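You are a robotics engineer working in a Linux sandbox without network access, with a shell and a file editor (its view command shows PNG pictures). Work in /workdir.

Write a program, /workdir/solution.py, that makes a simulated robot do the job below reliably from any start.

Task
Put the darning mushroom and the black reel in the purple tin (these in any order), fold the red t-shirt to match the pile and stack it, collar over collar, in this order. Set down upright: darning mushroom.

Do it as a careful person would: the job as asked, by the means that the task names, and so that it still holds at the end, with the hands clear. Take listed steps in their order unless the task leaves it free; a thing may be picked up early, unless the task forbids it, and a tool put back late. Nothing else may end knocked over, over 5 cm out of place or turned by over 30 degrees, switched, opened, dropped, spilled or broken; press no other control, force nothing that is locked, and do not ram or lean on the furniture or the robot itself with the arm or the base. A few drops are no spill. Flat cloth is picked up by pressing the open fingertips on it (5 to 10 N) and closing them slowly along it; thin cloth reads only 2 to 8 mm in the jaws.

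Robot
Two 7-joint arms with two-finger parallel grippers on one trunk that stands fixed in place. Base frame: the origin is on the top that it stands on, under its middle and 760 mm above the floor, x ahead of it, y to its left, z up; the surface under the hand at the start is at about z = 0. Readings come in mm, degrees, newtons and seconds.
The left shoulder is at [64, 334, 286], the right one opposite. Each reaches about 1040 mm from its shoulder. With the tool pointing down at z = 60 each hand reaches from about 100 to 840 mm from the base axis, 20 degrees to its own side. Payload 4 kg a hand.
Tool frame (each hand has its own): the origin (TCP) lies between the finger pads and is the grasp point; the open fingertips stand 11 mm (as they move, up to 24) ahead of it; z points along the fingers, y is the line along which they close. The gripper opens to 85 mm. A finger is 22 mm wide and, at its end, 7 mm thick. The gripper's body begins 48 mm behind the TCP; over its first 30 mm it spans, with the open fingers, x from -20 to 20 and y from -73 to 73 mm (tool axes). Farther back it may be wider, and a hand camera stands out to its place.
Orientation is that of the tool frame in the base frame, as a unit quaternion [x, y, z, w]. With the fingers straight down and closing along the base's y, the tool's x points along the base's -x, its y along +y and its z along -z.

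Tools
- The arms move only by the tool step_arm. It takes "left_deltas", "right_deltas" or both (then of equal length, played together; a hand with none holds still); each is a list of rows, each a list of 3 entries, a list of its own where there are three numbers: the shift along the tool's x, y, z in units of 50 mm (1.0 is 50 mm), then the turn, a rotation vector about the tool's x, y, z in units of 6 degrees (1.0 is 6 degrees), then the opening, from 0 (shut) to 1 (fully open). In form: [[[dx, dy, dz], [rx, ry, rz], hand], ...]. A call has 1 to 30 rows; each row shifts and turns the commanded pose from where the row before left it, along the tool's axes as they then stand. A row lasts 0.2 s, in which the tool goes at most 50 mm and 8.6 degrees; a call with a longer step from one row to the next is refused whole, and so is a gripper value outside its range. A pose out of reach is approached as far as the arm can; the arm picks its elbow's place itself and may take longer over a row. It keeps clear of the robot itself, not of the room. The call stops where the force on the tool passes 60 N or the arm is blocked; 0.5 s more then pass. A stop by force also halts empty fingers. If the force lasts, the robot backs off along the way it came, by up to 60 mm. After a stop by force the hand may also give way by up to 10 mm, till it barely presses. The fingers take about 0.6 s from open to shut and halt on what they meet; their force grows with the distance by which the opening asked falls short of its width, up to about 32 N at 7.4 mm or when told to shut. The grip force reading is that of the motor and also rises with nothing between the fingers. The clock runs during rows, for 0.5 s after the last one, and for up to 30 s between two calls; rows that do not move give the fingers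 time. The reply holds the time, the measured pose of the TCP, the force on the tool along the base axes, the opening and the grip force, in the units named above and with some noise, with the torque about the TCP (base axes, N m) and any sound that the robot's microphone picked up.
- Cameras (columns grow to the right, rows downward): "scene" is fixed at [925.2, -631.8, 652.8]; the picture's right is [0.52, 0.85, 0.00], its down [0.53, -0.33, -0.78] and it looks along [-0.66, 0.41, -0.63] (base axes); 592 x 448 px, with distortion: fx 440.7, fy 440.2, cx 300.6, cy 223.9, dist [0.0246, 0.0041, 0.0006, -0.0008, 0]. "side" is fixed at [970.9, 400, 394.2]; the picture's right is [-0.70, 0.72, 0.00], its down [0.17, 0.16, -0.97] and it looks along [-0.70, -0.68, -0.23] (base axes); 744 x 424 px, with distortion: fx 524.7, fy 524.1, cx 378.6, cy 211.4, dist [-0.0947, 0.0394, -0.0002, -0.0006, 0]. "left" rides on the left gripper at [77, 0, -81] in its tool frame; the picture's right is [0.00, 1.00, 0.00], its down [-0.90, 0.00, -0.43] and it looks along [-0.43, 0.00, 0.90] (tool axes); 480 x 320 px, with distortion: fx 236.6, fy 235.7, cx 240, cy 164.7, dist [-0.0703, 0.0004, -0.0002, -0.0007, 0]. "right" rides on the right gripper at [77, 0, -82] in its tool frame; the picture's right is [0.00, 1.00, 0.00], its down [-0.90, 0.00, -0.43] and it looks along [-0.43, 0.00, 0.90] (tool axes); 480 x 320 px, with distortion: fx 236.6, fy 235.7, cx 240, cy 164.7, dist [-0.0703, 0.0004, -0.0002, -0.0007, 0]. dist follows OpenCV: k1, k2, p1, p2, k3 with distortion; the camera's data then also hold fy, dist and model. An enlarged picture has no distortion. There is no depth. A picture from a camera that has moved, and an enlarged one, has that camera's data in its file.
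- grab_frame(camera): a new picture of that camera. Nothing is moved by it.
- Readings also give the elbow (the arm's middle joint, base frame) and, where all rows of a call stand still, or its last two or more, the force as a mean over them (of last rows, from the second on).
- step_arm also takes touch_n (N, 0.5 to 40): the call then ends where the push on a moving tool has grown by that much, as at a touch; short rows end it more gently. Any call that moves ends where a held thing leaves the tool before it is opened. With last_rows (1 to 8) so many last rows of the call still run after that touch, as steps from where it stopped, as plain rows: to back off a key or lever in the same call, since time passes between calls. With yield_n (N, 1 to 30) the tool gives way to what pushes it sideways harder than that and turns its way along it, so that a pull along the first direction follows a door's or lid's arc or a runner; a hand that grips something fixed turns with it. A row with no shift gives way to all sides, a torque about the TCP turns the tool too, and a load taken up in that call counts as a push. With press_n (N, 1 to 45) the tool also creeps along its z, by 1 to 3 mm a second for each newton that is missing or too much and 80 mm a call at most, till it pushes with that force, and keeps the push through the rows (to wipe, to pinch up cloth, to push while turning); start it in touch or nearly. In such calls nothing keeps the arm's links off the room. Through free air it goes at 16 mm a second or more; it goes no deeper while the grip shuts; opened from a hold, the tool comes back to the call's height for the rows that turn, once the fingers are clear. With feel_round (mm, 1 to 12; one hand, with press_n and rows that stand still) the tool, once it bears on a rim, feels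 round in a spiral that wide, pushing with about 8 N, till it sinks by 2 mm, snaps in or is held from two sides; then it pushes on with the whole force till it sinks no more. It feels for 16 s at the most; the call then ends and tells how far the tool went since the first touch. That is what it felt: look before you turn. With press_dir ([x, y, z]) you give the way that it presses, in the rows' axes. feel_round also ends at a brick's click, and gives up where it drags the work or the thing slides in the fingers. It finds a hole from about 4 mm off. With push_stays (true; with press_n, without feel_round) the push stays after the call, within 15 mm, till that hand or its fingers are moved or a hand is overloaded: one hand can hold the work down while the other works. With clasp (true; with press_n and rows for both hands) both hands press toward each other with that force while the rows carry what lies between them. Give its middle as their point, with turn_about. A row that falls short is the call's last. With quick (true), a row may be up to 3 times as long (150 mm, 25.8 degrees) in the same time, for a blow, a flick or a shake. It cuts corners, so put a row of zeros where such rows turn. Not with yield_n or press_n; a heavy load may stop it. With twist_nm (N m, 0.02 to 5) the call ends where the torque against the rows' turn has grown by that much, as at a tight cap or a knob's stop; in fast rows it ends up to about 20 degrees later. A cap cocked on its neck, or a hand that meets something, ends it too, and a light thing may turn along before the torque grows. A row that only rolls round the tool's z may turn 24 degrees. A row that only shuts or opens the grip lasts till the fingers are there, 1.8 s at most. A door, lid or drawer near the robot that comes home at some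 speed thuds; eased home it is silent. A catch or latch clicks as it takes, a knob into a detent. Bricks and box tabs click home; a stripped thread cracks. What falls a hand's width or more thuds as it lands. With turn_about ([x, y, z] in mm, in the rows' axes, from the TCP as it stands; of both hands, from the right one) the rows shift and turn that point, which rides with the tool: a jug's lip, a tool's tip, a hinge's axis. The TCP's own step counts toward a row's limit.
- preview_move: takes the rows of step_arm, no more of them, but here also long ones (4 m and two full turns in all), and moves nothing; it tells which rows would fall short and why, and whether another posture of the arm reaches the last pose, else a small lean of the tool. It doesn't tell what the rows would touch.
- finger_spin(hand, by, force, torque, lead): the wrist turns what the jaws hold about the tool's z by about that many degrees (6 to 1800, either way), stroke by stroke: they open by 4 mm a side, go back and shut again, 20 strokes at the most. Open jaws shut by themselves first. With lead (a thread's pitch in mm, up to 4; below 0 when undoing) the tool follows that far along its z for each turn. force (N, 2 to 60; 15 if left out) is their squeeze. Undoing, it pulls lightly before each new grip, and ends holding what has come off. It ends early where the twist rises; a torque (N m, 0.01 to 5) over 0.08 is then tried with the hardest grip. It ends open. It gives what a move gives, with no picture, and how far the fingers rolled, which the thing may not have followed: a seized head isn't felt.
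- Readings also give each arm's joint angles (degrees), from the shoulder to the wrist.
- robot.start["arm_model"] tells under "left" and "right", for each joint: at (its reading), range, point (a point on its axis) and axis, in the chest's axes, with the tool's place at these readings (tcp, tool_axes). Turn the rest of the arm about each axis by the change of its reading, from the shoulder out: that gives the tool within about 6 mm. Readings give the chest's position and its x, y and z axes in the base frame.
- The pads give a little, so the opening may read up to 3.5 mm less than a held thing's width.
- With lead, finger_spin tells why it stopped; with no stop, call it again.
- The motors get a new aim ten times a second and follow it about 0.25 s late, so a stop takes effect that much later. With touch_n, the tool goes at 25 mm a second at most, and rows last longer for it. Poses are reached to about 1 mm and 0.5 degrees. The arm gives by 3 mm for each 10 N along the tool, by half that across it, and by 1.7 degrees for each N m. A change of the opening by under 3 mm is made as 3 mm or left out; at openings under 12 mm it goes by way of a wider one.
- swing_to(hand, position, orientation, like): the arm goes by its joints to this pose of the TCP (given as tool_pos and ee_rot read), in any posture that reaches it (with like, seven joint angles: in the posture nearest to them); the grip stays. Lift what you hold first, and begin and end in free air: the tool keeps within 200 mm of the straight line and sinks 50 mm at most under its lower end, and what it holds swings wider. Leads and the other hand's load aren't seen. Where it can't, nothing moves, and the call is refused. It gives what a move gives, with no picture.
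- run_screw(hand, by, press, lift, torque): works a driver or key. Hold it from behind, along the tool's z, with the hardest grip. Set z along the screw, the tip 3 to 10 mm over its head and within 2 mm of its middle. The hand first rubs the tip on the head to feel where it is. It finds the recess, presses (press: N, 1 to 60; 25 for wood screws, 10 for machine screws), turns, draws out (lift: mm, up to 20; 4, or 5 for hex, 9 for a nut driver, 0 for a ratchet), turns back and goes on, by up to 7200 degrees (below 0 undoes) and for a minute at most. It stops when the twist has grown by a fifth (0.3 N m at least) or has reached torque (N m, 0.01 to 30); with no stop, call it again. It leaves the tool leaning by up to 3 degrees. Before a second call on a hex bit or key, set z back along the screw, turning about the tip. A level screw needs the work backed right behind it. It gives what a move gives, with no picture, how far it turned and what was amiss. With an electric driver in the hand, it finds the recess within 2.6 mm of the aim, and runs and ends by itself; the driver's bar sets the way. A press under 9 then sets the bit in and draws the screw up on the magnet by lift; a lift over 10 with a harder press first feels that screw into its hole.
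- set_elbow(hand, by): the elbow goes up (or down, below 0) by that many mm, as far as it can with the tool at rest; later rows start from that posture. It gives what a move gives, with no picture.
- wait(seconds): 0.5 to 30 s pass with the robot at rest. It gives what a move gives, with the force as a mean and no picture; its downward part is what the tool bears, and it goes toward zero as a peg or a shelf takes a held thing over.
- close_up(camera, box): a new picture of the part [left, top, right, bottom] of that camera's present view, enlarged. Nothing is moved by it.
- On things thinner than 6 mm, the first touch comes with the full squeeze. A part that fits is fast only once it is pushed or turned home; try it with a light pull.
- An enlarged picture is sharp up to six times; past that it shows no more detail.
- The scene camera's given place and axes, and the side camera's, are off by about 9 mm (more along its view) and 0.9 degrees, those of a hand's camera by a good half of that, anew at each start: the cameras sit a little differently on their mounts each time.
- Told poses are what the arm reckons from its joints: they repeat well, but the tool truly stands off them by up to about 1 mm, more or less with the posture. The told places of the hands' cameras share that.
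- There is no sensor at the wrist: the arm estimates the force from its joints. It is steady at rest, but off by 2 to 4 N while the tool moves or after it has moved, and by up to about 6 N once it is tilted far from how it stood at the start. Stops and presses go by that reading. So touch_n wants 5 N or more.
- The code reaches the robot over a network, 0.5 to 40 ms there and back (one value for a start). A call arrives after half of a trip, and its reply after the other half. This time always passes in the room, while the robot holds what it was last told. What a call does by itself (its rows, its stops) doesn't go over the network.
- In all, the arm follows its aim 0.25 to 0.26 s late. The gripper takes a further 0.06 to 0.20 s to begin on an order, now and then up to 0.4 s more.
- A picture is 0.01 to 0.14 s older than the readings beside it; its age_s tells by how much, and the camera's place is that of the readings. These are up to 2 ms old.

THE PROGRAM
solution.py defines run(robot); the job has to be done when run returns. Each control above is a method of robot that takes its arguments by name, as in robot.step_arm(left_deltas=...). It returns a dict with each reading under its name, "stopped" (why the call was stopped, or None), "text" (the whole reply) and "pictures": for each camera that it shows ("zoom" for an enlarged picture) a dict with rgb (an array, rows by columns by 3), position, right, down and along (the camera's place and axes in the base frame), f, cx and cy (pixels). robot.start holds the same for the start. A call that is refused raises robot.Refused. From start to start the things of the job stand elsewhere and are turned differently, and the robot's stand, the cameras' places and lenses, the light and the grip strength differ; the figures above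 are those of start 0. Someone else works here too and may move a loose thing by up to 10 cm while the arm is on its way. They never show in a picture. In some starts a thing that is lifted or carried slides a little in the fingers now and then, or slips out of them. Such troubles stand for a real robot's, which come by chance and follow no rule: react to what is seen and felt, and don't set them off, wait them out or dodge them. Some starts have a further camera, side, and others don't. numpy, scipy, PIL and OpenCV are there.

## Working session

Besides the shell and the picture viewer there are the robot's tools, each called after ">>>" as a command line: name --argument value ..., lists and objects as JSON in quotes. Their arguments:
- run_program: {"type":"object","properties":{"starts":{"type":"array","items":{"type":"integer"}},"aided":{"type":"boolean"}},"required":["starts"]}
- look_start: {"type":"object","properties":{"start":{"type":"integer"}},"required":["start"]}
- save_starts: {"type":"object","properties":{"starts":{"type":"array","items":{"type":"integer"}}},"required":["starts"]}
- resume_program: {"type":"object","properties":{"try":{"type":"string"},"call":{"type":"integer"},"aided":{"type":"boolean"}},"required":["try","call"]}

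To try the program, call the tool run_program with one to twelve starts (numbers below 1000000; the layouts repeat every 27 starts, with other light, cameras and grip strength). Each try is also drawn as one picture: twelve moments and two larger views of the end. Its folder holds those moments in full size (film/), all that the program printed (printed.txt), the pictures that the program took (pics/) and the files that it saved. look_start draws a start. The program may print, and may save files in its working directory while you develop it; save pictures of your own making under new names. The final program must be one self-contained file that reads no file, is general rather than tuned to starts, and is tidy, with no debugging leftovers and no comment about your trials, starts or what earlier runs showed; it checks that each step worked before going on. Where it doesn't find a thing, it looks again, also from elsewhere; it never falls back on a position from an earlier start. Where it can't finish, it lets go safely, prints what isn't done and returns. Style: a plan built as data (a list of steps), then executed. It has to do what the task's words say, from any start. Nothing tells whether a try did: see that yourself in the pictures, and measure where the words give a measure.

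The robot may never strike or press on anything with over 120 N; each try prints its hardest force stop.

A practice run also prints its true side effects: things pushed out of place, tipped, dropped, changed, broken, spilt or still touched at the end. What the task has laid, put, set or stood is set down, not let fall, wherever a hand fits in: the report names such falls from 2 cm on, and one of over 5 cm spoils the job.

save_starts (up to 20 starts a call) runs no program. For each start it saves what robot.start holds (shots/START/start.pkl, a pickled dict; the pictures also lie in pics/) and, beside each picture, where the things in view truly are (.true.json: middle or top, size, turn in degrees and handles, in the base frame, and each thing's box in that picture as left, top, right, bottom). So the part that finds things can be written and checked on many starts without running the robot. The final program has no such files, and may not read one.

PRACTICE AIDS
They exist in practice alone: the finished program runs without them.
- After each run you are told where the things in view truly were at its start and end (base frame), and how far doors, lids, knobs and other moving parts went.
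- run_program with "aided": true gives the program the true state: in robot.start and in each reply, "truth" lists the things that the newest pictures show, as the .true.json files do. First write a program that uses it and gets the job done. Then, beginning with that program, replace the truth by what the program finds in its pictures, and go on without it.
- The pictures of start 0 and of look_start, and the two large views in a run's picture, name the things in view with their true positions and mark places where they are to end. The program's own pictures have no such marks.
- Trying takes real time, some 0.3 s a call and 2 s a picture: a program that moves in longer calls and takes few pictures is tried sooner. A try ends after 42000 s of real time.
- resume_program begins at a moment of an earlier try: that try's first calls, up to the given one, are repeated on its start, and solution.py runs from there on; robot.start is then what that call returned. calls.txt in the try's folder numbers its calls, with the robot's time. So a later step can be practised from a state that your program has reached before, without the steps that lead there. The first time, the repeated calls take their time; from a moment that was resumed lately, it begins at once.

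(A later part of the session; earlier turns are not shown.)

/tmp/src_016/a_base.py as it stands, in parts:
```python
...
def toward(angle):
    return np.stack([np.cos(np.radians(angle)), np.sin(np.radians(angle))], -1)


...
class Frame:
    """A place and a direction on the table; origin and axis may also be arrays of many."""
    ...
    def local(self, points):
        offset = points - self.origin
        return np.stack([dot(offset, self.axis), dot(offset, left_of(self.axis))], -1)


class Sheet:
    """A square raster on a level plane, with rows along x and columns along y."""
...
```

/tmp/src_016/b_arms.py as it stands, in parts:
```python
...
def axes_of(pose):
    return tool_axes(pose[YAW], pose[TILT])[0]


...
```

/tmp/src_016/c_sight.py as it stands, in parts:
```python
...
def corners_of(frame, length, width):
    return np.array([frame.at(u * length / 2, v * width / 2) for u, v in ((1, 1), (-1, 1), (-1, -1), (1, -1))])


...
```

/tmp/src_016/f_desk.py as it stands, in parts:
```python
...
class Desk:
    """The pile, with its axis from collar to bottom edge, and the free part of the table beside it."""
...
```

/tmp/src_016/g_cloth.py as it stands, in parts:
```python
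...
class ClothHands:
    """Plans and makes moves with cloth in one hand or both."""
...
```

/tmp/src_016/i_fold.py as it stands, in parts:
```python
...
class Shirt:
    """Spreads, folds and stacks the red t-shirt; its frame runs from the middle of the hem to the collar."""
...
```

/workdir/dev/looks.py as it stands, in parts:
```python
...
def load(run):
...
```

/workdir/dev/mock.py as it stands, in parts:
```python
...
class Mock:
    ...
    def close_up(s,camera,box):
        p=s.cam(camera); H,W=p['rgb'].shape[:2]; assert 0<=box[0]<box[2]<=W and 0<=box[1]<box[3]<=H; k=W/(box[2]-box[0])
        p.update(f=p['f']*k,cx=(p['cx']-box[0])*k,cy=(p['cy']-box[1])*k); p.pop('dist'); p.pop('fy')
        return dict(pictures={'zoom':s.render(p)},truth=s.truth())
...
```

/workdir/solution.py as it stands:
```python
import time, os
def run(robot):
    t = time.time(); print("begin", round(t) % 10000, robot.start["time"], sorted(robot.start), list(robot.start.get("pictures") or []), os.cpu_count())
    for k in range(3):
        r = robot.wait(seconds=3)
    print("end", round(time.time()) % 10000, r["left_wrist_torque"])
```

View /workdir/view/a.png

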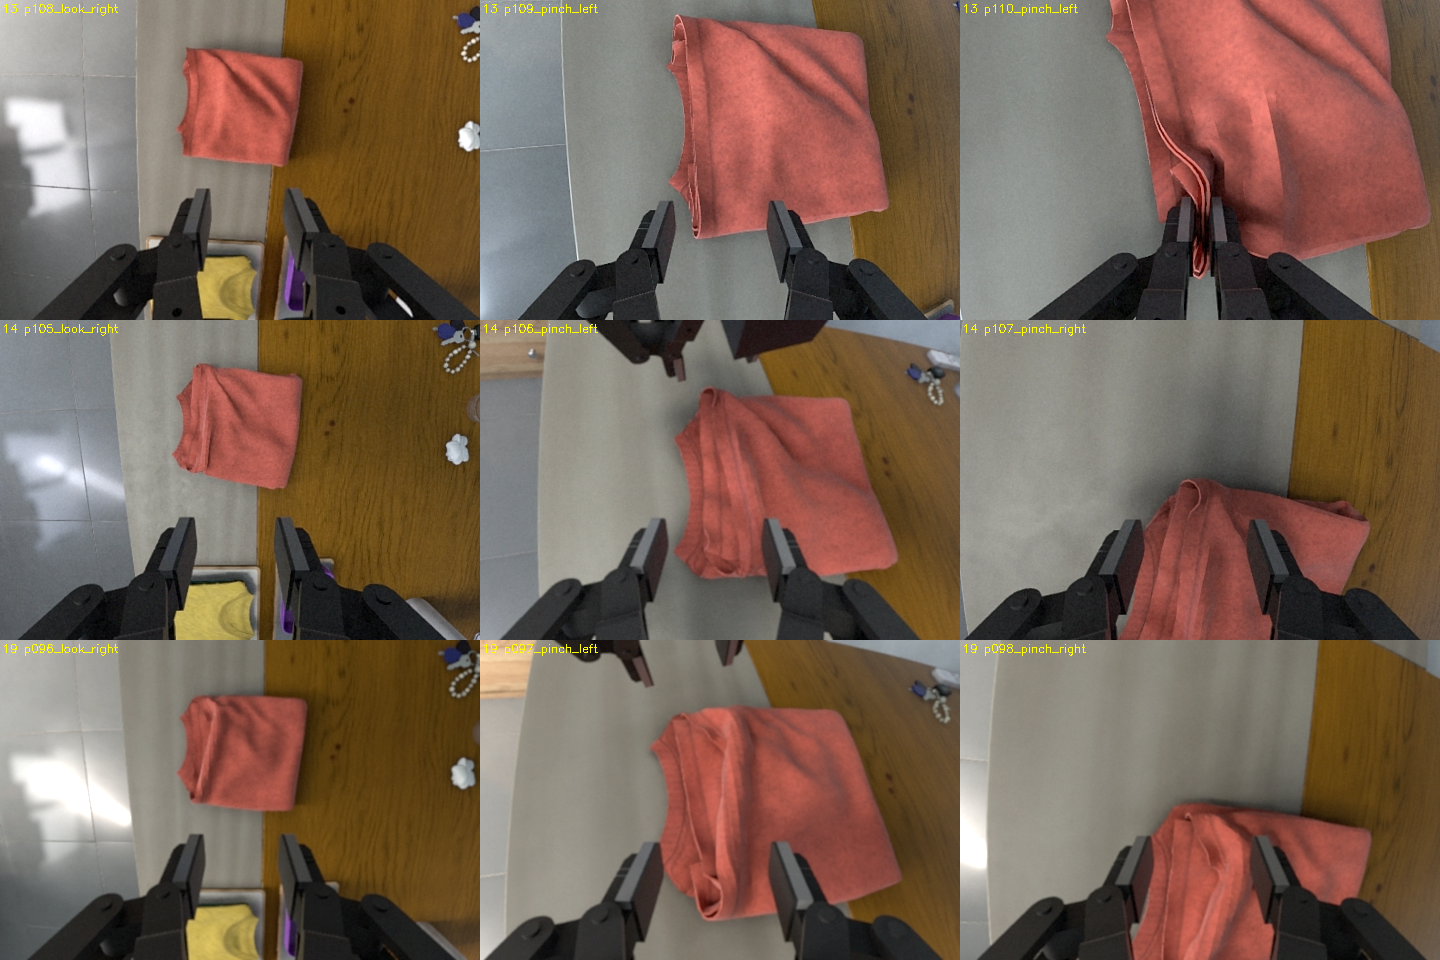

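```bash
cd /workdir; grep -nE "^(2[0-4][0-9]) " runs/016_start13/calls.txt | cut -c1-110 | sed -n 1,50p; head -3 runs/016_start13/calls.txt | cut -c1-200; grep -E "^(DESK|PLACER|CAL)" runs/016_start13/log.txt; awk '/STEP fold_hem/{f=1} f' runs/016_start13/log.txt | head -48 | cut -c1-260
```

```text
200:200 290.9 s grab_frame
201:201 293.8 s step_arm
202:202 293.8 s grab_frame
203:203 294.9 s step_arm
204:204 297.5 s swing_to
205:205 300.3 s swing_to
206:206 301.2 s step_arm
207:207 301.2 s grab_frame
208:208 305.5 s swing_to
209:209 306.6 s step_arm
210:210 306.7 s preview_move
211:211 306.7 s grab_frame
212:212 307.6 s step_arm
213:213 309.8 s step_arm
214:214 311.7 s step_arm
215:215 311.7 s grab_frame
216:216 314.3 s step_arm
217:217 314.3 s grab_frame
218:218 314.3 s grab_frame
219:219 317.5 s step_arm
220:220 317.5 s grab_frame
221:221 318.8 s step_arm
222:222 321.6 s swing_to
223:223 328.5 s swing_to
224:224 329.4 s step_arm
225:225 329.4 s grab_frame
226:226 331.4 s swing_to
227:227 333.0 s swing_to
228:228 333.0 s grab_frame
229:229 334.9 s swing_to
230:230 334.9 s grab_frame
231:231 336.6 s swing_to
232:232 336.6 s grab_frame
233:233 338.5 s swing_to
234:234 338.5 s grab_frame
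235:235 340.4 s swing_to
236:236 340.4 s grab_frame
237:237 343.8 s swing_to
238:238 347.9 s swing_to
239:239 349.0 s step_arm
240:240 349.1 s preview_move
241:241 349.1 s grab_frame
242:242 349.1 s grab_frame
243:243 350.1 s step_arm
244:244 352.2 s step_arm
245:245 354.1 s step_arm
246:246 354.1 s grab_frame
247:247 354.2 s grab_frame
248:248 359.1 s step_arm
249:249 359.1 s grab_frame
1 1.0 s step_arm
2 1.7 s step_arm
3 1.8 s grab_frame
CAL {'left': [5, 0, -4], 'right': [-3, -4, -3]}
DESK [449, -1] 47 [223, 187] true [442.0, -2.0, 40.0] 136.0 places 1024
PLACER cpu 50.2 least 15.6
STEP fold_hem
  . look t=336.6 swing [5s] r [541 -338 246 -50 8 -10] F[0 0 -1] g40.4 j[13 19 9 92 9 62 -58] like[7 20 0 91 0 63 -56]
  . look t=338.5 swing [6s] r [520 -306 240 -50 13 -18] F[1 1 -1] g40.4 j[32 17 18 100 19 57 -74] like[18 17 0 99 0 59 -68]
  . look t=340.4 swing [5s] r [540 -339 325 -50 8 -10] F[0 0 -1] g40.4 j[13 17 9 80 8 76 -55] like[6 17 0 80 0 76 -56]
LOOK p094_look_right.pkl t=340.4 wall=4561 spread 0.52 truth [[454, -549, 10], [401, -473, 23], [653, -321, 8], [674, -312, 31], [746, -238, 2]] 0.54 42.0
FOLDED 430 [[-1, -99], [439, 95]] pile [[-394, -468], [48, -232]] area 788 ridges 0.6
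   -> [416, -506] 39 [[2, -98], [438, 97]] fill 0.93
CHOSE cost 2.1 span 0 left [389, -434] in 39 -> [677, -200, 30] right [485, -545] in 39 -> [769, -313, 25] stroke 39 cpu 0.2
  . ready t=343.8 swing [9s] r [469 -557 179 -51 3 2] F[1 1 0] g40.4 j[-31 26 0 92 -4 60 -17] like[-31 26 0 93 0 60 -19]
  . ready t=347.9 swing [13s] l [378 -453 180 -51 26 -32] F[1 1 2] g40.8 j[77 54 10 55 13 33 -32] like[73 54 0 56 0 34 -23]
  . ready t=349.0 n3 [4s] l [379 -455 78 -51 26 -26] F[1 0 3] g40.8 j[78 64 11 49 13 36 -34] | r [469 -556 69 -51 3 2] F[-1 0 1] g40.4 j[-31 36 0 101 -5 43 -15] 
  PREVIEW 12 every row is in reach
PINCH {'left': (3, 2.2), 'right': (3, 2.2)}
CORR p095_pinch_left.pkl [-1, -7]
CORR p096_pinch_right.pkl [0, -6]
  . pinch t=350.1 n2 [3s] l [377 -460 43 -51 25 -26] F[0 1 1] g40.8 j[78 68 12 48 13 34 -35] | r [469 -562 36 -51 3 2] F[0 1 0] g40.4 j[-32 39 0 102 -6 38 -14] 
  . pinch t=352.2 n8 [39s] l [378 -461 8 -51 26 -26] F[0 1 4] g40.8 j[79 71 13 48 13 31 -37] | r [470 -563 1 -51 3 2] F[0 1 5] g40.4 j[-33 43 0 103 -6 33 -13] 
  . pinch t=354.1 n7 [58s] l [389 -451 11 -51 26 -26] F[-2 1 5] g2.9 j[78 70 12 50 13 29 -35] | r [484 -552 4 -51 3 2] F[-2 -1 6] g3.2 j[-31 43 -1 101 -5 34 -16] 
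  . carry t=359.1 n21 [244s] l [677 -196 27 -50 17 -33] F[-1 1 1] g2.9 j[24 66 -23 62 2 23 21] | r [769 -313 25 -51 10 0] F[-1 1 -1] g3.2 j[3 61 4 55 -5 54 -49] 
  . letgo t=362.1 n11 [113s] l [703 -177 96 -51 16 -33] F[0 1 1] g29.6 j[21 62 -24 56 2 34 23] | r [795 -292 91 -51 10 0] F[0 1 -2] g30.4 j[4 62 5 40 -5 68 -52] 
  . look t=363.4 n2 [14s] l [703 -179 179 -51 16 -33] F[0 0 2] g29.6 j[22 57 -24 50 1 43 20] | r [796 -292 180 -51 17 0] F[-1 0 -1] g30.4 j[5 52 5 47 -4 65 -52] 
  . look t=366.2 swing [9s] r [540 -339 250 -50 9 -10] F[1 1 -2] g30.4 j[13 19 9 91 9 62 -58] like[6 19 0 91 0 63 -56]
  . look t=367.6 swing [5s] l [702 -178 180 -51 16 -33] F[0 0 2] g29.6 j[26 55 -13 51 -12 44 27] like[31 54 0 52 0 45 20]
  . look t=368.5 n1 [3s] l [703 -178 180 -51 16 -33] F[-1 0 2] g29.6 j[26 55 -13 51 -12 44 27] | r [540 -339 250 -50 9 -10] F[1 1 -2] g40.4 j[13 19 9 91 9 62 -58] 
LOOK p104_look_right.pkl t=368.5 wall=5093 spread 0.27 truth [[786, -272, 6], [711, -204, 7], [652, -322, 7], [674, -309, 28], [744, -239, 2]] 0.28 39.0
FOLDED 223 [[219, -102], [439, 101]] pile [[-177, -468], [42, -262]] area 402 ridges 0.62
   -> [428, -521] 42 [[219, -99], [435, 99]] fill 0.95
STEP stack
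  . pile t=371.6 swing [11s] l [406 35 277 -40 10 -9] F[-1 0 1] g29.6 j[38 11 -3 97 1 59 -1] like[40 11 0 97 0 59 0]
  . pile t=372.5 n1 [3s] l [406 35 277 -40 10 -8] F[-1 0 0] g39.6 j[38 11 -3 97 1 59 -1] 
NECK p106_pile_zleft.pkl 0.016 true face 
NECK p106_pile_zleft.pkl 0.193 true face 
  . look t=374.6 swing [6s] r [634 -269 249 -42 10 -9] F[-1 0 0] g40.4 j[16 32 6 70 7 70 -55] like[12 32 0 70 0 70 -54]
  . look t=376.2 swing [5s] r [623 -267 330 -42 10 -9] F[-1 -1 -2] g40.4 j[16 29 6 61 7 82 -52] like[12 29 0 61 0 83 -54]
LOOK p108_look_right.pkl t=376.2 wall=5122 spread 0.27 truth [[786, -272, 6], [711, -204, 7], [652, -322, 7], [674, -309, 28], [744, -239, 2]] 0.28 39.0
FOLDED 227 [[220, -97], [437, 100]] pile [[-189, -468], [38, -259]] area 402 ridges 0.57
   -> [426, -518] 42 [[220, -98], [436, 98]] fill 0.95
CHOSE cost 8.6 span 0 left [668, -202] in -138 -> [348, -1, 72] right [770, -307] in -123 -> [458, -98, 75] stroke -132 cpu 0.6
  . ready t=378.8 swing [8s] r [770 -307 179 -33 14 0] F[0 0 -1] g40.4 j[2 50 1 50 -1 66 -34] like[2 50 0 51 0 66 -35]
  . ready t=381.6 swing [10s] l [693 -192 179 -48 15 -33] F[1 1 0] g39.6 j[26 56 -14 49 -12 46 23] like[32 55 0 49 0 48 17]
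  . ready t=382.8 n3 [4s] l [693 -191 79 -48 8 -34] F[-1 0 1] g52.4 j[24 67 -17 44 -13 48 27] | r [770 -307 91 -33 7 0] F[-1 0 1] g52.4 j[2 60 1 44 -1 69 -34] 
  PREVIEW 22 every row is in reach
PINCH {'left': (8, 5.0)}
CORR p109_pinch_left.pkl [3, -2]
  . pinch t=384.0 n2 [3s] l [696 -194 47 -48 8 -34] F[0 0 1] g52.4 j[24 70 -17 43 -13 46 28] 
  . pinch t=386.1 n8 [35s] l [696 -194 12 -48 8 -33] F[-1 2 4] g52.8 j[24 73 -18 44 -13 42 30] 
  . pinch t=388.0 n7 [80s] l [678 -210 10 -48 8 -34] F[1 2 2] g4.4 j[26 72 -18 46 -14 40 29] 
  . pinch t=389.2 n1 [51s] l [678 -210 10 -48 8 -34] F[0 2 1] g18.5 j[26 72 -18 46 -14 40 29] 
```

```bash
cd /workdir; cat > dev/mkres.py <<'EOF'
# mkres.py RUNDIR x y angle length : writes dev/res.py, which restores the program's state for a resumed try
import sys, glob, pickle, zlib, base64, numpy as np
d = sys.argv[1]; x, y, a, L = map(float, sys.argv[2:6])
gains, offs = {}, {}
for f in sorted(glob.glob(d + '/p*.pkl')):
    cam = f[:-4].split('_')[-1].lstrip('z')
    if cam in gains and cam not in ('left', 'right'): continue
    p = pickle.load(open(f, 'rb')); gains[cam] = np.asarray(p['gains']).tolist()
    if cam in ('left', 'right'): offs[cam] = p['offset'].tolist()
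n = pickle.load(open(d + '/desk.note', 'rb'))
blob = base64.b64encode(zlib.compress(np.clip(n['clear'][::2, ::2] / 2, -100, 100).astype('i1').tobytes())).decode()
open('/workdir/dev/res.py', 'w').write(f'''

def restore(robot):
    robot.start = dict(robot.start, pictures={{}})
    job = Job(robot); eyes = job.eyes
    eyes.gains = {{c: np.array(g) for c, g in {gains}.items()}}
    eyes.fixed = [c for c in ("scene", "side") if c in eyes.gains]
    robot.start["pictures"] = dict.fromkeys(eyes.gains)
    eyes.offsets = {{h: np.array(o) for h, o in {offs}.items()}}
    for hand in HANDS:
        view, pose = eyes.view(hand), job.arms.now(hand)
        eyes.mounts[hand] = (view.position - pose[:3]) @ axes_of(pose), view.axes @ axes_of(pose)
    import zlib, base64
    desk = Desk.__new__(Desk); desk.eyes = eyes
    desk.pile, desk.pile_size = Frame(np.array({n['pile'][0].tolist()}), np.array({n['pile'][1].tolist()})), np.array({n['size'].tolist()})
    desk.sheet = Sheet(np.array({n['corner'].tolist()}) + 800, 800, 8.0)
    desk.clearances = 2.0 * np.frombuffer(zlib.decompress(base64.b64decode("{blob}")), "i1").reshape(201, 201)
    job.arms.planner.heights = desk.heights
    shirt = job.shirt = Shirt.__new__(Shirt)
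    shirt.eyes, shirt.desk, shirt.hands = eyes, desk, ClothHands(eyes)
    shirt.frame = Frame(np.array([{x}, {y}]), toward({a}))
    shirt.expected = corners_of(Frame(shirt.frame.at(440 - {L} / 2), shirt.frame.axis), {L}, 200)
    return job
def tipshot(*hands, r=55):
    for h in hands:
        if MOCK: continue
        arms, eyes = DEV["job"].arms, DEV["job"].eyes
        mount, lens = eyes.mounts[h]; local = lens @ -mount
        c = np.array([240 + 236.6 * local[0] / local[2], 164.7 + 235.7 * local[1] / local[2]])
        top = min(c[1] - r * 1.2, 320 - 2 * r)
        DEV["spy"].close_up(h, [int(c[0] - 1.5 * r), int(top), int(c[0] + 1.5 * r), int(top + 2 * r)])
def far(cam, point, r=70):
    if MOCK or cam not in DEV["job"].eyes.fixed: return
    eyes = DEV["job"].eyes
    if cam not in DEV: DEV[cam] = eyes.view(cam)
    eyes.close_up(cam, DEV[cam], np.array(point) + r * np.r_[np.eye(3), -np.eye(3)])
''')
EOF
python3 dev/mkres.py runs/016_start13 416 -506 39 440; cut -c1-200 dev/res.py | head -22; sed -n 1,200p dev/mock.py | cut -c1-190
```

```text
def restore(robot):
    robot.start = dict(robot.start, pictures={})
    job = Job(robot); eyes = job.eyes
    eyes.gains = {c: np.array(g) for c, g in {'left': [1.0692296118890026, 1.0, 0.9693279832235289], 'right': [0.9901182989778433, 1.0, 1.0085276713012283], 'scene': [0.9983795911074159, 1.0, 0.987122
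    eyes.fixed = [c for c in ("scene", "side") if c in eyes.gains]
    robot.start["pictures"] = dict.fromkeys(eyes.gains)
    eyes.offsets = {h: np.array(o) for h, o in {'left': [5.445673710920126, -0.03812918168339889, -4.494467764414826], 'right': [-2.9930566794359486, -4.390679668623717, -3.10329294025218]}.items()}
    for hand in HANDS:
        view, pose = eyes.view(hand), job.arms.now(hand)
        eyes.mounts[hand] = (view.position - pose[:3]) @ axes_of(pose), view.axes @ axes_of(pose)
    import zlib, base64
    desk = Desk.__new__(Desk); desk.eyes = eyes
    desk.pile, desk.pile_size = Frame(np.array([448.85858154296875, -0.7116546630859375]), np.array([0.6853646768851785, 0.7282000135114493])), np.array([222.86184692382812, 187.22288513183594])
    desk.sheet = Sheet(np.array([-159.82632774492083, -1186.7602678367853]) + 800, 800, 8.0)
    desk.clearances = 2.0 * np.frombuffer(zlib.decompress(base64.b64decode("eJzVnfdbFMnzxx8fRERFQRAVlKgkyWBCjIeKWVE5s3jen/Ux55xAFAUVEHNAESRHEREFAyKiD9+q6u6ZntnZ3Vm4Rb/743nL7mu7q7reVdU1//ufM14Hj5w4fe5i
    job.arms.planner.heights = desk.heights
    shirt = job.shirt = Shirt.__new__(Shirt)
    shirt.eyes, shirt.desk, shirt.hands = eyes, desk, ClothHands(eyes)
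    shirt.frame = Frame(np.array([416.0, -506.0]), toward(39.0))
    shirt.expected = corners_of(Frame(shirt.frame.at(440 - 440.0 / 2), shirt.frame.axis), 440.0, 200)
"""Local stand-in: IK arms, a crude cloth without self-collision, and flat-shaded pictures."""
import sys,os,json,glob,time,pickle,numpy as np,cv2
sys.path.insert(0,'/workdir/dev')
from common import load,proj
from kin import Arm
from scipy.spatial.transform import Rotation as Rot
from scipy.spatial import Delaunay
HALF=np.array([(0,158),(266,160),(256,200),(335,248),(392,165),(440,54),(426,28),(423,0)],float); POLY=np.r_[HALF,HALF[-2::-1]*[1,-1]]
def R2(a): a=np.radians(a); return np.array([[np.cos(a),-np.sin(a)],[np.sin(a),np.cos(a)]])
class Cloth:
    def __init__(s,centre,rng,state):
        P=[]
        for a,b in zip(POLY,np.roll(POLY,-1,0)):
            n=max(1,round(np.linalg.norm(b-a)/22)); P+=[a+(b-a)*k/n for k in range(n)]
        c=POLY.astype('f4')
        P+=[(u,v+(i%2)*11) for i,u in enumerate(np.arange(0,440,19.)) for v in np.arange(-250,250,22.) if cv2.pointPolygonTest(c,(u,v+(i%2)*11),True)>12]
        s.uv=P=np.array(P); T=Delaunay(P).simplices; s.T=T=T[[cv2.pointPolygonTest(c,tuple(P[t].mean(0)),True)>0.5 for t in T]]
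        E=np.unique(np.sort(np.r_[T[:,:2],T[:,1:],T[:,::2]],1),axis=0); s.groups=[]; E=list(map(tuple,E))
        while E:
            used=set(); g=[]; rest=[]
            for e in E:
                if e[0] in used or e[1] in used: rest.append(e)
                else: g.append(e); used|=set(e)
            g=np.array(g); s.groups.append((g[:,0],g[:,1],np.linalg.norm(P[g[:,0]]-P[g[:,1]],axis=1))); E=rest
        s.idx=[np.linalg.norm(P-k,axis=1).argmin() for k in((0,158),(0,-158),(335,-248),(335,248),(423,0))]
        X=P-[200,0]
        if state=='heap':
            for k in range(4):
                X=X-X.mean(0); n=R2(rng.uniform(0,360))[0]; d=X@n-rng.uniform(15,50); X=X-2*np.maximum(d,0)[:,None]*n
            X=X-X.mean(0)
        else: X=(X*[1,state[1]])@R2(state[0]).T
        s.X=np.c_[X+centre,np.zeros(len(X))]; s.pins={}
    def step(s,tips,ground):
        if not s.pins: return
        X=s.X; w=np.ones(len(X))
        for h,(i,o) in s.pins.items(): X[i]=tips[h]+o; w[i]=0
        for it in range(3):
            old=X.copy(); g=ground(X); X[:,2]=np.where(w>0,np.maximum(X[:,2]-5,np.minimum(g,X[:,2]+3)),X[:,2])
            for k in range(4):
                for h,(i,o) in s.pins.items():
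                    d=X-X[i[0]]; L=np.linalg.norm(d,axis=1)+1e-9; m=np.linalg.norm(s.uv-s.uv[i[0]],axis=1)*1.03+8
                    X-=d*(np.maximum(L-m,0)/L*w)[:,None]
                ww=w*np.where(X[:,2]<=g+.5,.25,1)
                for a,b,L0 in s.groups:
                    d=X[b]-X[a]; L=np.linalg.norm(d,axis=1)+1e-9; e=L-L0; e=np.where((e<0)&(ww[a]+ww[b]<.6),e*.05,np.where(e<0,e*.8,e))
                    c=d*(e/L/(ww[a]+ww[b]+1e-9))[:,None]; X[a]+=c*ww[a,None]; X[b]-=c*ww[b,None]
                X[:,2]=np.where(w>0,np.maximum(X[:,2],np.minimum(g,old[:,2]+3)),X[:,2])
            st=(X[:,2]<=g+.5)&(w>0); m=np.linalg.norm(X[st,:2]-old[st,:2],axis=1)+1e-9
            X[st,:2]=old[st,:2]+(X[st,:2]-old[st,:2])*(np.maximum(m-.8,0)/m)[:,None]
class Mock:
    class Refused(Exception): pass
    def __init__(s,i,state='heap',seed=0):
        s.start=load(i); s.st={k:v for k,v in s.start.items() if k not in('pictures',)}; s.st['pictures']={}
        s.arm={h:Arm(s.start,h) for h in('left','right')}; s.q={h:s.arm[h].q0.copy() for h in s.arm}; s.t=0; s.calls=0
        s.cmd={h:(np.array(s.st[h+'_tool_pos'],float),Rot.from_quat(s.st[h+'_ee_rot'])) for h in s.arm}; s.gap={h:85. for h in s.arm}
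        T={}
        for j in ([i,1] if i in(1,2,5,6,7,10,16,21,22,23) else [i] if i==11 else [i,0,4,8,9,13,14,3]):
          for f in glob.glob(f'/workdir/shots/{j}/pics/*.true.json'):
            for t in json.load(open(f))['things']:
                if 'centre' in t: T.setdefault(t['name'],t)
        s.T=T; s.lay='A' if i in(1,2,5,6,7,10,16,21,22,23) else 'C' if i==11 else 'B'
        s.D={'A':(np.eye(2),np.zeros(2)),'C':(np.eye(2),np.array([0,-200.])),'B':(R2(45),np.array([353,-495.]))}[s.lay]
        s.obj={n:np.array(T[n]['centre'][:2]+[9.]) for n in('darning mushroom','black reel')}; s.held={}
        s.cloth=Cloth(np.array(T['red t-shirt']['centre'][:2]),np.random.default_rng(seed+i),state)
        s.mount={}
        for h in s.arm:
            p=s.start['pictures'][h]; R=s.cmd[h][1].as_matrix()
            s.mount[h]=(np.array(p['position'])-s.cmd[h][0])@R,np.array([p[k] for k in('right','down','along')])@R
        s.gains={c:sys.modules['sol'].white_gains(p['rgb']) for c,p in s.start['pictures'].items()}
        s.worst=dict(short=0,near=1e9)
    def toD(s,P): return (P[...,:2]-s.D[1])@s.D[0]
    def ground(s,X):
        p=s.T['folded yellow t-shirt']; l=(X[:,:2]-p['centre'][:2])@R2(p['yaw'])
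        return np.where((np.abs(l)<[95,115]).all(1),51.,np.where(s.toD(X)[:,0]>556,-700.,0))
    def step_arm(s,left_deltas=None,right_deltas=None,touch_n=None):
        rows={h:r for h,r in(('left',left_deltas),('right',right_deltas)) if r}; n=len(next(iter(rows.values()))); assert n<=30 and all(len(r)==n for r in rows.values())
        txt=''; stopped=None; s.calls+=1
        tipof=lambda h:s.cmd[h][0]+s.cmd[h][1].apply([0,0,24])
        for k in range(n):
            t0={h:tipof(h) for h in s.arm}
            for h,r in rows.items():
                d,w,g=r[k]; assert np.linalg.norm(d)<=1 and np.linalg.norm(w)*6<=8.6 and 0<=g<=1
                p,R=s.cmd[h]; p=p+R.apply(np.array(d)*50); R=R*Rot.from_rotvec(np.array(w)*6,degrees=True); s.cmd[h]=p,R
                s.q[h],e,a=s.arm[h].ik(p,R.as_matrix(),s.q[h],5)
                if e>4 or a>2: txt+=f'{h} {k} short {e:.0f} {a:.0f} q{np.degrees(s.q[h]).astype(int)}; '; s.worst['short']=max(s.worst['short'],e)
                old,s.gap[h]=s.gap[h],g*85; tip=tipof(h)
                if old>=1>s.gap[h]:
                    for nme,o in s.obj.items():
                        if np.linalg.norm(o[:2]-p[:2])<12 and p[2]<o[2]+64: s.held[h]=nme,R.inv().apply(o-p)
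                    X=s.cloth.X; dd=np.linalg.norm(X[:,:2]-tip[:2],axis=1); i=np.argsort(dd); i=i[dd[i]<max(13,min(dd.min()+.1,17))]
                    if h not in s.held and len(i) and tip[2]<s.ground(tip[None])[0]+22:
                        i=i[:1] if np.ptp(s.cloth.uv[i],axis=0).max()<30 else i; s.cloth.pins[h]=i,(X[i]-tip)*[1,1,0]*.5
                if s.gap[h]>10:
                    if h in s.held and s.gap[h]>30: s.held.pop(h)
                    if s.cloth.pins.pop(h,None) and not s.cloth.pins: s.cloth.X[:,2]=np.maximum(s.ground(s.cloth.X),np.minimum(0,s.cloth.X[:,2]))
                if h in s.held:
                    nme,o=s.held[h]; s.obj[nme]=p+R.apply(o)
                    if touch_n and s.obj[nme][2]<13: stopped='touch'
            m=max(1,int(max(np.linalg.norm(tipof(h)-t0[h]) for h in s.arm)/9))
            for j in range(m): s.cloth.step({h:t0[h]+(tipof(h)-t0[h])*(j+1)/m for h in s.arm},s.ground)
            if touch_n and len(s.cloth.pins)==2:
                a,b=(s.cloth.uv[s.cloth.pins[h][0]] for h in s.arm)
                if np.linalg.norm(tipof('left')-tipof('right'))>np.linalg.norm(a[:,None]-b,axis=-1).min()+8: stopped='touch'
            L=[]
            for h in s.arm:
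                x,X,P,A=s.arm[h].fk(s.q[h]); c=[P[1],P[3],P[5],x-60*X[:,2]]; L.append(np.concatenate([np.linspace(a,b,10) for a,b in zip(c,c[1:])]))
            near=np.linalg.norm(L[0][:,None]-L[1],axis=-1).min(); s.worst['near']=min(s.worst['near'],near)
            if near<115: txt+=f'row {k} arms {near:.0f}; '
            s.t+=.2
            if stopped: break
        for h in s.arm:
            x,X,P,_=s.arm[h].fk(s.q[h]); s.st[h+'_tool_pos']=list(x); s.st[h+'_ee_rot']=list(Rot.from_matrix(X).as_quat()); s.st[h+'_joint angles']=list(np.degrees(s.q[h])); s.st[h+'_elbow']
            s.st[h+'_finger_gap']=max(round(s.gap[h],1),3.5*(h in s.cloth.pins),{'darning mushroom':21,'black reel':24}[s.held[h][0]] if h in s.held else 0)
        s.t+=.5; s.st['time']=round(s.t,1); s.st['text']=txt[:200]; s.st['stopped']=stopped; return dict(s.st)
    def swing_to(s,hand,position,orientation,like):
        R=Rot.from_quat(orientation); q,e,a=s.arm[hand].ik(np.array(position),R.as_matrix(),np.radians(like),40)
        if e>3 or a>2: raise s.Refused(f'no posture {e:.0f} {a:.0f}')
        s.q[hand]=q; s.cmd[hand]=np.array(position),R; s.t+=1.5
        return s.step_arm(**{hand+'_deltas':[[[0,0,0],[0,0,0],s.gap[hand]/85]]})
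    def preview_move(s,left_deltas=None,right_deltas=None):
        txt=''
        for h,rows in(('left',left_deltas),('right',right_deltas)):
            p,R=s.cmd[h]; q=s.q[h]; bad=[]
            for k,(d,w,g) in enumerate(rows or []):
                p=p+R.apply(np.array(d)*50); R=R*Rot.from_rotvec(np.array(w)*6,degrees=True); q,e,a=s.arm[h].ik(p,R.as_matrix(),q,10)
                if e>3 or a>2: bad.append((k+1,e,a))
            if bad: txt+=f"{h} hand would fall short: row {', '.join(str(b[0]) for b in bad)} (row {bad[0][0]}: joint; short by {bad[0][1]:.1f} mm and {bad[0][2]:.1f} degrees)\n"
        return dict(text=txt or 'every row is in reach')
    def cam(s,c):
        p=dict(s.start['pictures'][c]); p['cam']=c
        if c in s.arm:
            R=Rot.from_quat(s.st[c+'_ee_rot']).as_matrix(); p['position']=s.st[c+'_tool_pos']+R@s.mount[c][0]
            p['right'],p['down'],p['along']=s.mount[c][1]@R.T
        return p
    def render(s,p):
        H,W=p['rgb'].shape[:2]; u,v=np.meshgrid(np.arange(W),np.arange(H)); K=np.array([[p['f'],0,p['cx']],[0,p.get('fy',p['f']),p['cy']],[0,0,1]])
        f=cv2.undistortPoints(np.stack([u,v],-1).reshape(-1,1,2).astype('f4'),K,np.array(p.get('dist',[0]*5),float))[:,0]
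        r=np.c_[f,np.ones(len(f))]@np.array([p[k] for k in('right','down','along')]); G=s.toD(p['position']+r*(-p['position'][2]/np.minimum(r[:,2],-.01))[:,None])
        im=np.zeros((H*W,3),'u1'); im[:]=(100,96,88); im[(G[:,0]<290)&(G[:,1]>-430)]=(75,48,10); im[(G[:,0]>556)|(G[:,0]<-350)]=(90,95,100); im=im.reshape(H,W,3)
        def poly(P,col):
            uv,z=proj({**p,'dist':None},P)
            if z.min()>20 and (np.abs(uv-[W/2,H/2]).max(1)<[W*.8]).any():
                if (np.abs(uv-[W/2,H/2]).max()<W): uv=proj(p,P)[0]
                cv2.fillConvexPoly(im,cv2.convexHull((uv*16).astype('i4')),col,shift=4)
        def box(c,size,yaw,z0,z1,col): poly(np.array([np.r_[c[:2]+R2(yaw)@(np.array(size[:2])*[a,b]/2),z] for a in(1,-1) for b in(1,-1) for z in(z0,z1)]),col)
        def cyl(c,r0,r1,z0,z1,col): poly(np.array([np.r_[c[:2]+R2(a)[0]*r,z] for a in range(0,360,20) for r,z in((r0,z0),(r1,z1))]),col)
        B=lambda x,y:s.D[0]@[x,y]+s.D[1]; a0=45*(s.lay=='B')
        box(B(431,-560),(260,240),a0,0,25,(40,70,130)); box(B(-190,-120),(220,500),a0,0,40,(60,110,100))
        for n,col in(('small work board',(70,70,70)),('white pile board',(150,150,150)),('folded yellow t-shirt',(145,125,52)),('purple tin',(50,26,76))):
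            t=s.T[n]; box(np.array(t['centre']),t['size'],t['yaw'],*t['foot_top_z'],col)
        t=s.T['folded yellow t-shirt']; c=np.array(t['centre'][:2])+R2(t['yaw'])@[0,70]; box(c,(90,8),t['yaw'],51,51,(120,104,44))
        for b in((60,330),(60,-330),(0,0)): cyl(np.array(b),46,46,0,135,(120,120,120))
        o=s.obj['darning mushroom']; cyl(o,27,10,o[2]+3,o[2]+15,(125,99,70)); cyl(o,9,9,o[2],o[2]+64,(125,99,70)); o=s.obj['black reel']; cyl(o,12,12,o[2],o[2]+40,(28,28,28)); [cyl(o,r,r,o[2
        X=s.cloth.X+[0,0,4]; uv,z=proj(p,X); ok=(z>30)&(np.abs(proj({**p,'dist':None},X)[0]-[W/2,H/2]).max(1)<W*.9)&(X[:,2]>-5)
        for t in s.cloth.T[ok[s.cloth.T].all(1)]:
            a=np.cross(X[t[1]]-X[t[0]],X[t[2]]-X[t[0]])[2]>0
            cv2.fillConvexPoly(im,(uv[t]*16).astype('i4'),(140,62,54) if a else (115,50,44),shift=4)
        return {**p,'rgb':(im/s.gains[p['cam']]).astype('u1')}
    def truth(s):
        C=s.cloth.X[s.cloth.idx].round().tolist()
        return [dict(name='red t-shirt',own_corners=C[:4],neck=C[4],lies_open=0,top_z=0)]+[dict(name=n,centre=list(o.round()),tilt=0) for n,o in s.obj.items()]
    def grab_frame(s,camera): return dict(pictures={camera:s.render(s.cam(camera))},truth=s.truth())
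    def close_up(s,camera,box):
        p=s.cam(camera); H,W=p['rgb'].shape[:2]; assert 0<=box[0]<box[2]<=W and 0<=box[1]<box[3]<=H; k=W/(box[2]-box[0])
        p.update(f=p['f']*k,cx=(p['cx']-box[0])*k,cy=(p['cy']-box[1])*k); p.pop('dist'); p.pop('fy')
        return dict(pictures={'zoom':s.render(p)},truth=s.truth())
if __name__=='__main__':
    i=int(sys.argv[1]); d=f'/workdir/mock/m_start{i}'; os.system(f'rm -rf {d}'); os.makedirs(d); os.chdir(d)
    import types; mod=types.ModuleType('sol'); sys.modules['sol']=mod; mod.MOCK=True
    exec(compile(open('/workdir/solution.py').read(),'/workdir/solution.py','exec'),mod.__dict__)
    m=Mock(i,eval(sys.argv[2]) if len(sys.argv)>2 else 'heap'); mod.MOCK_COLLAR=m.D[0]@[-1,0]; t=time.time(); mod.run(m); print('sim',round(m.t),'calls',m.calls,'wall',round(time.time()-t),m
```

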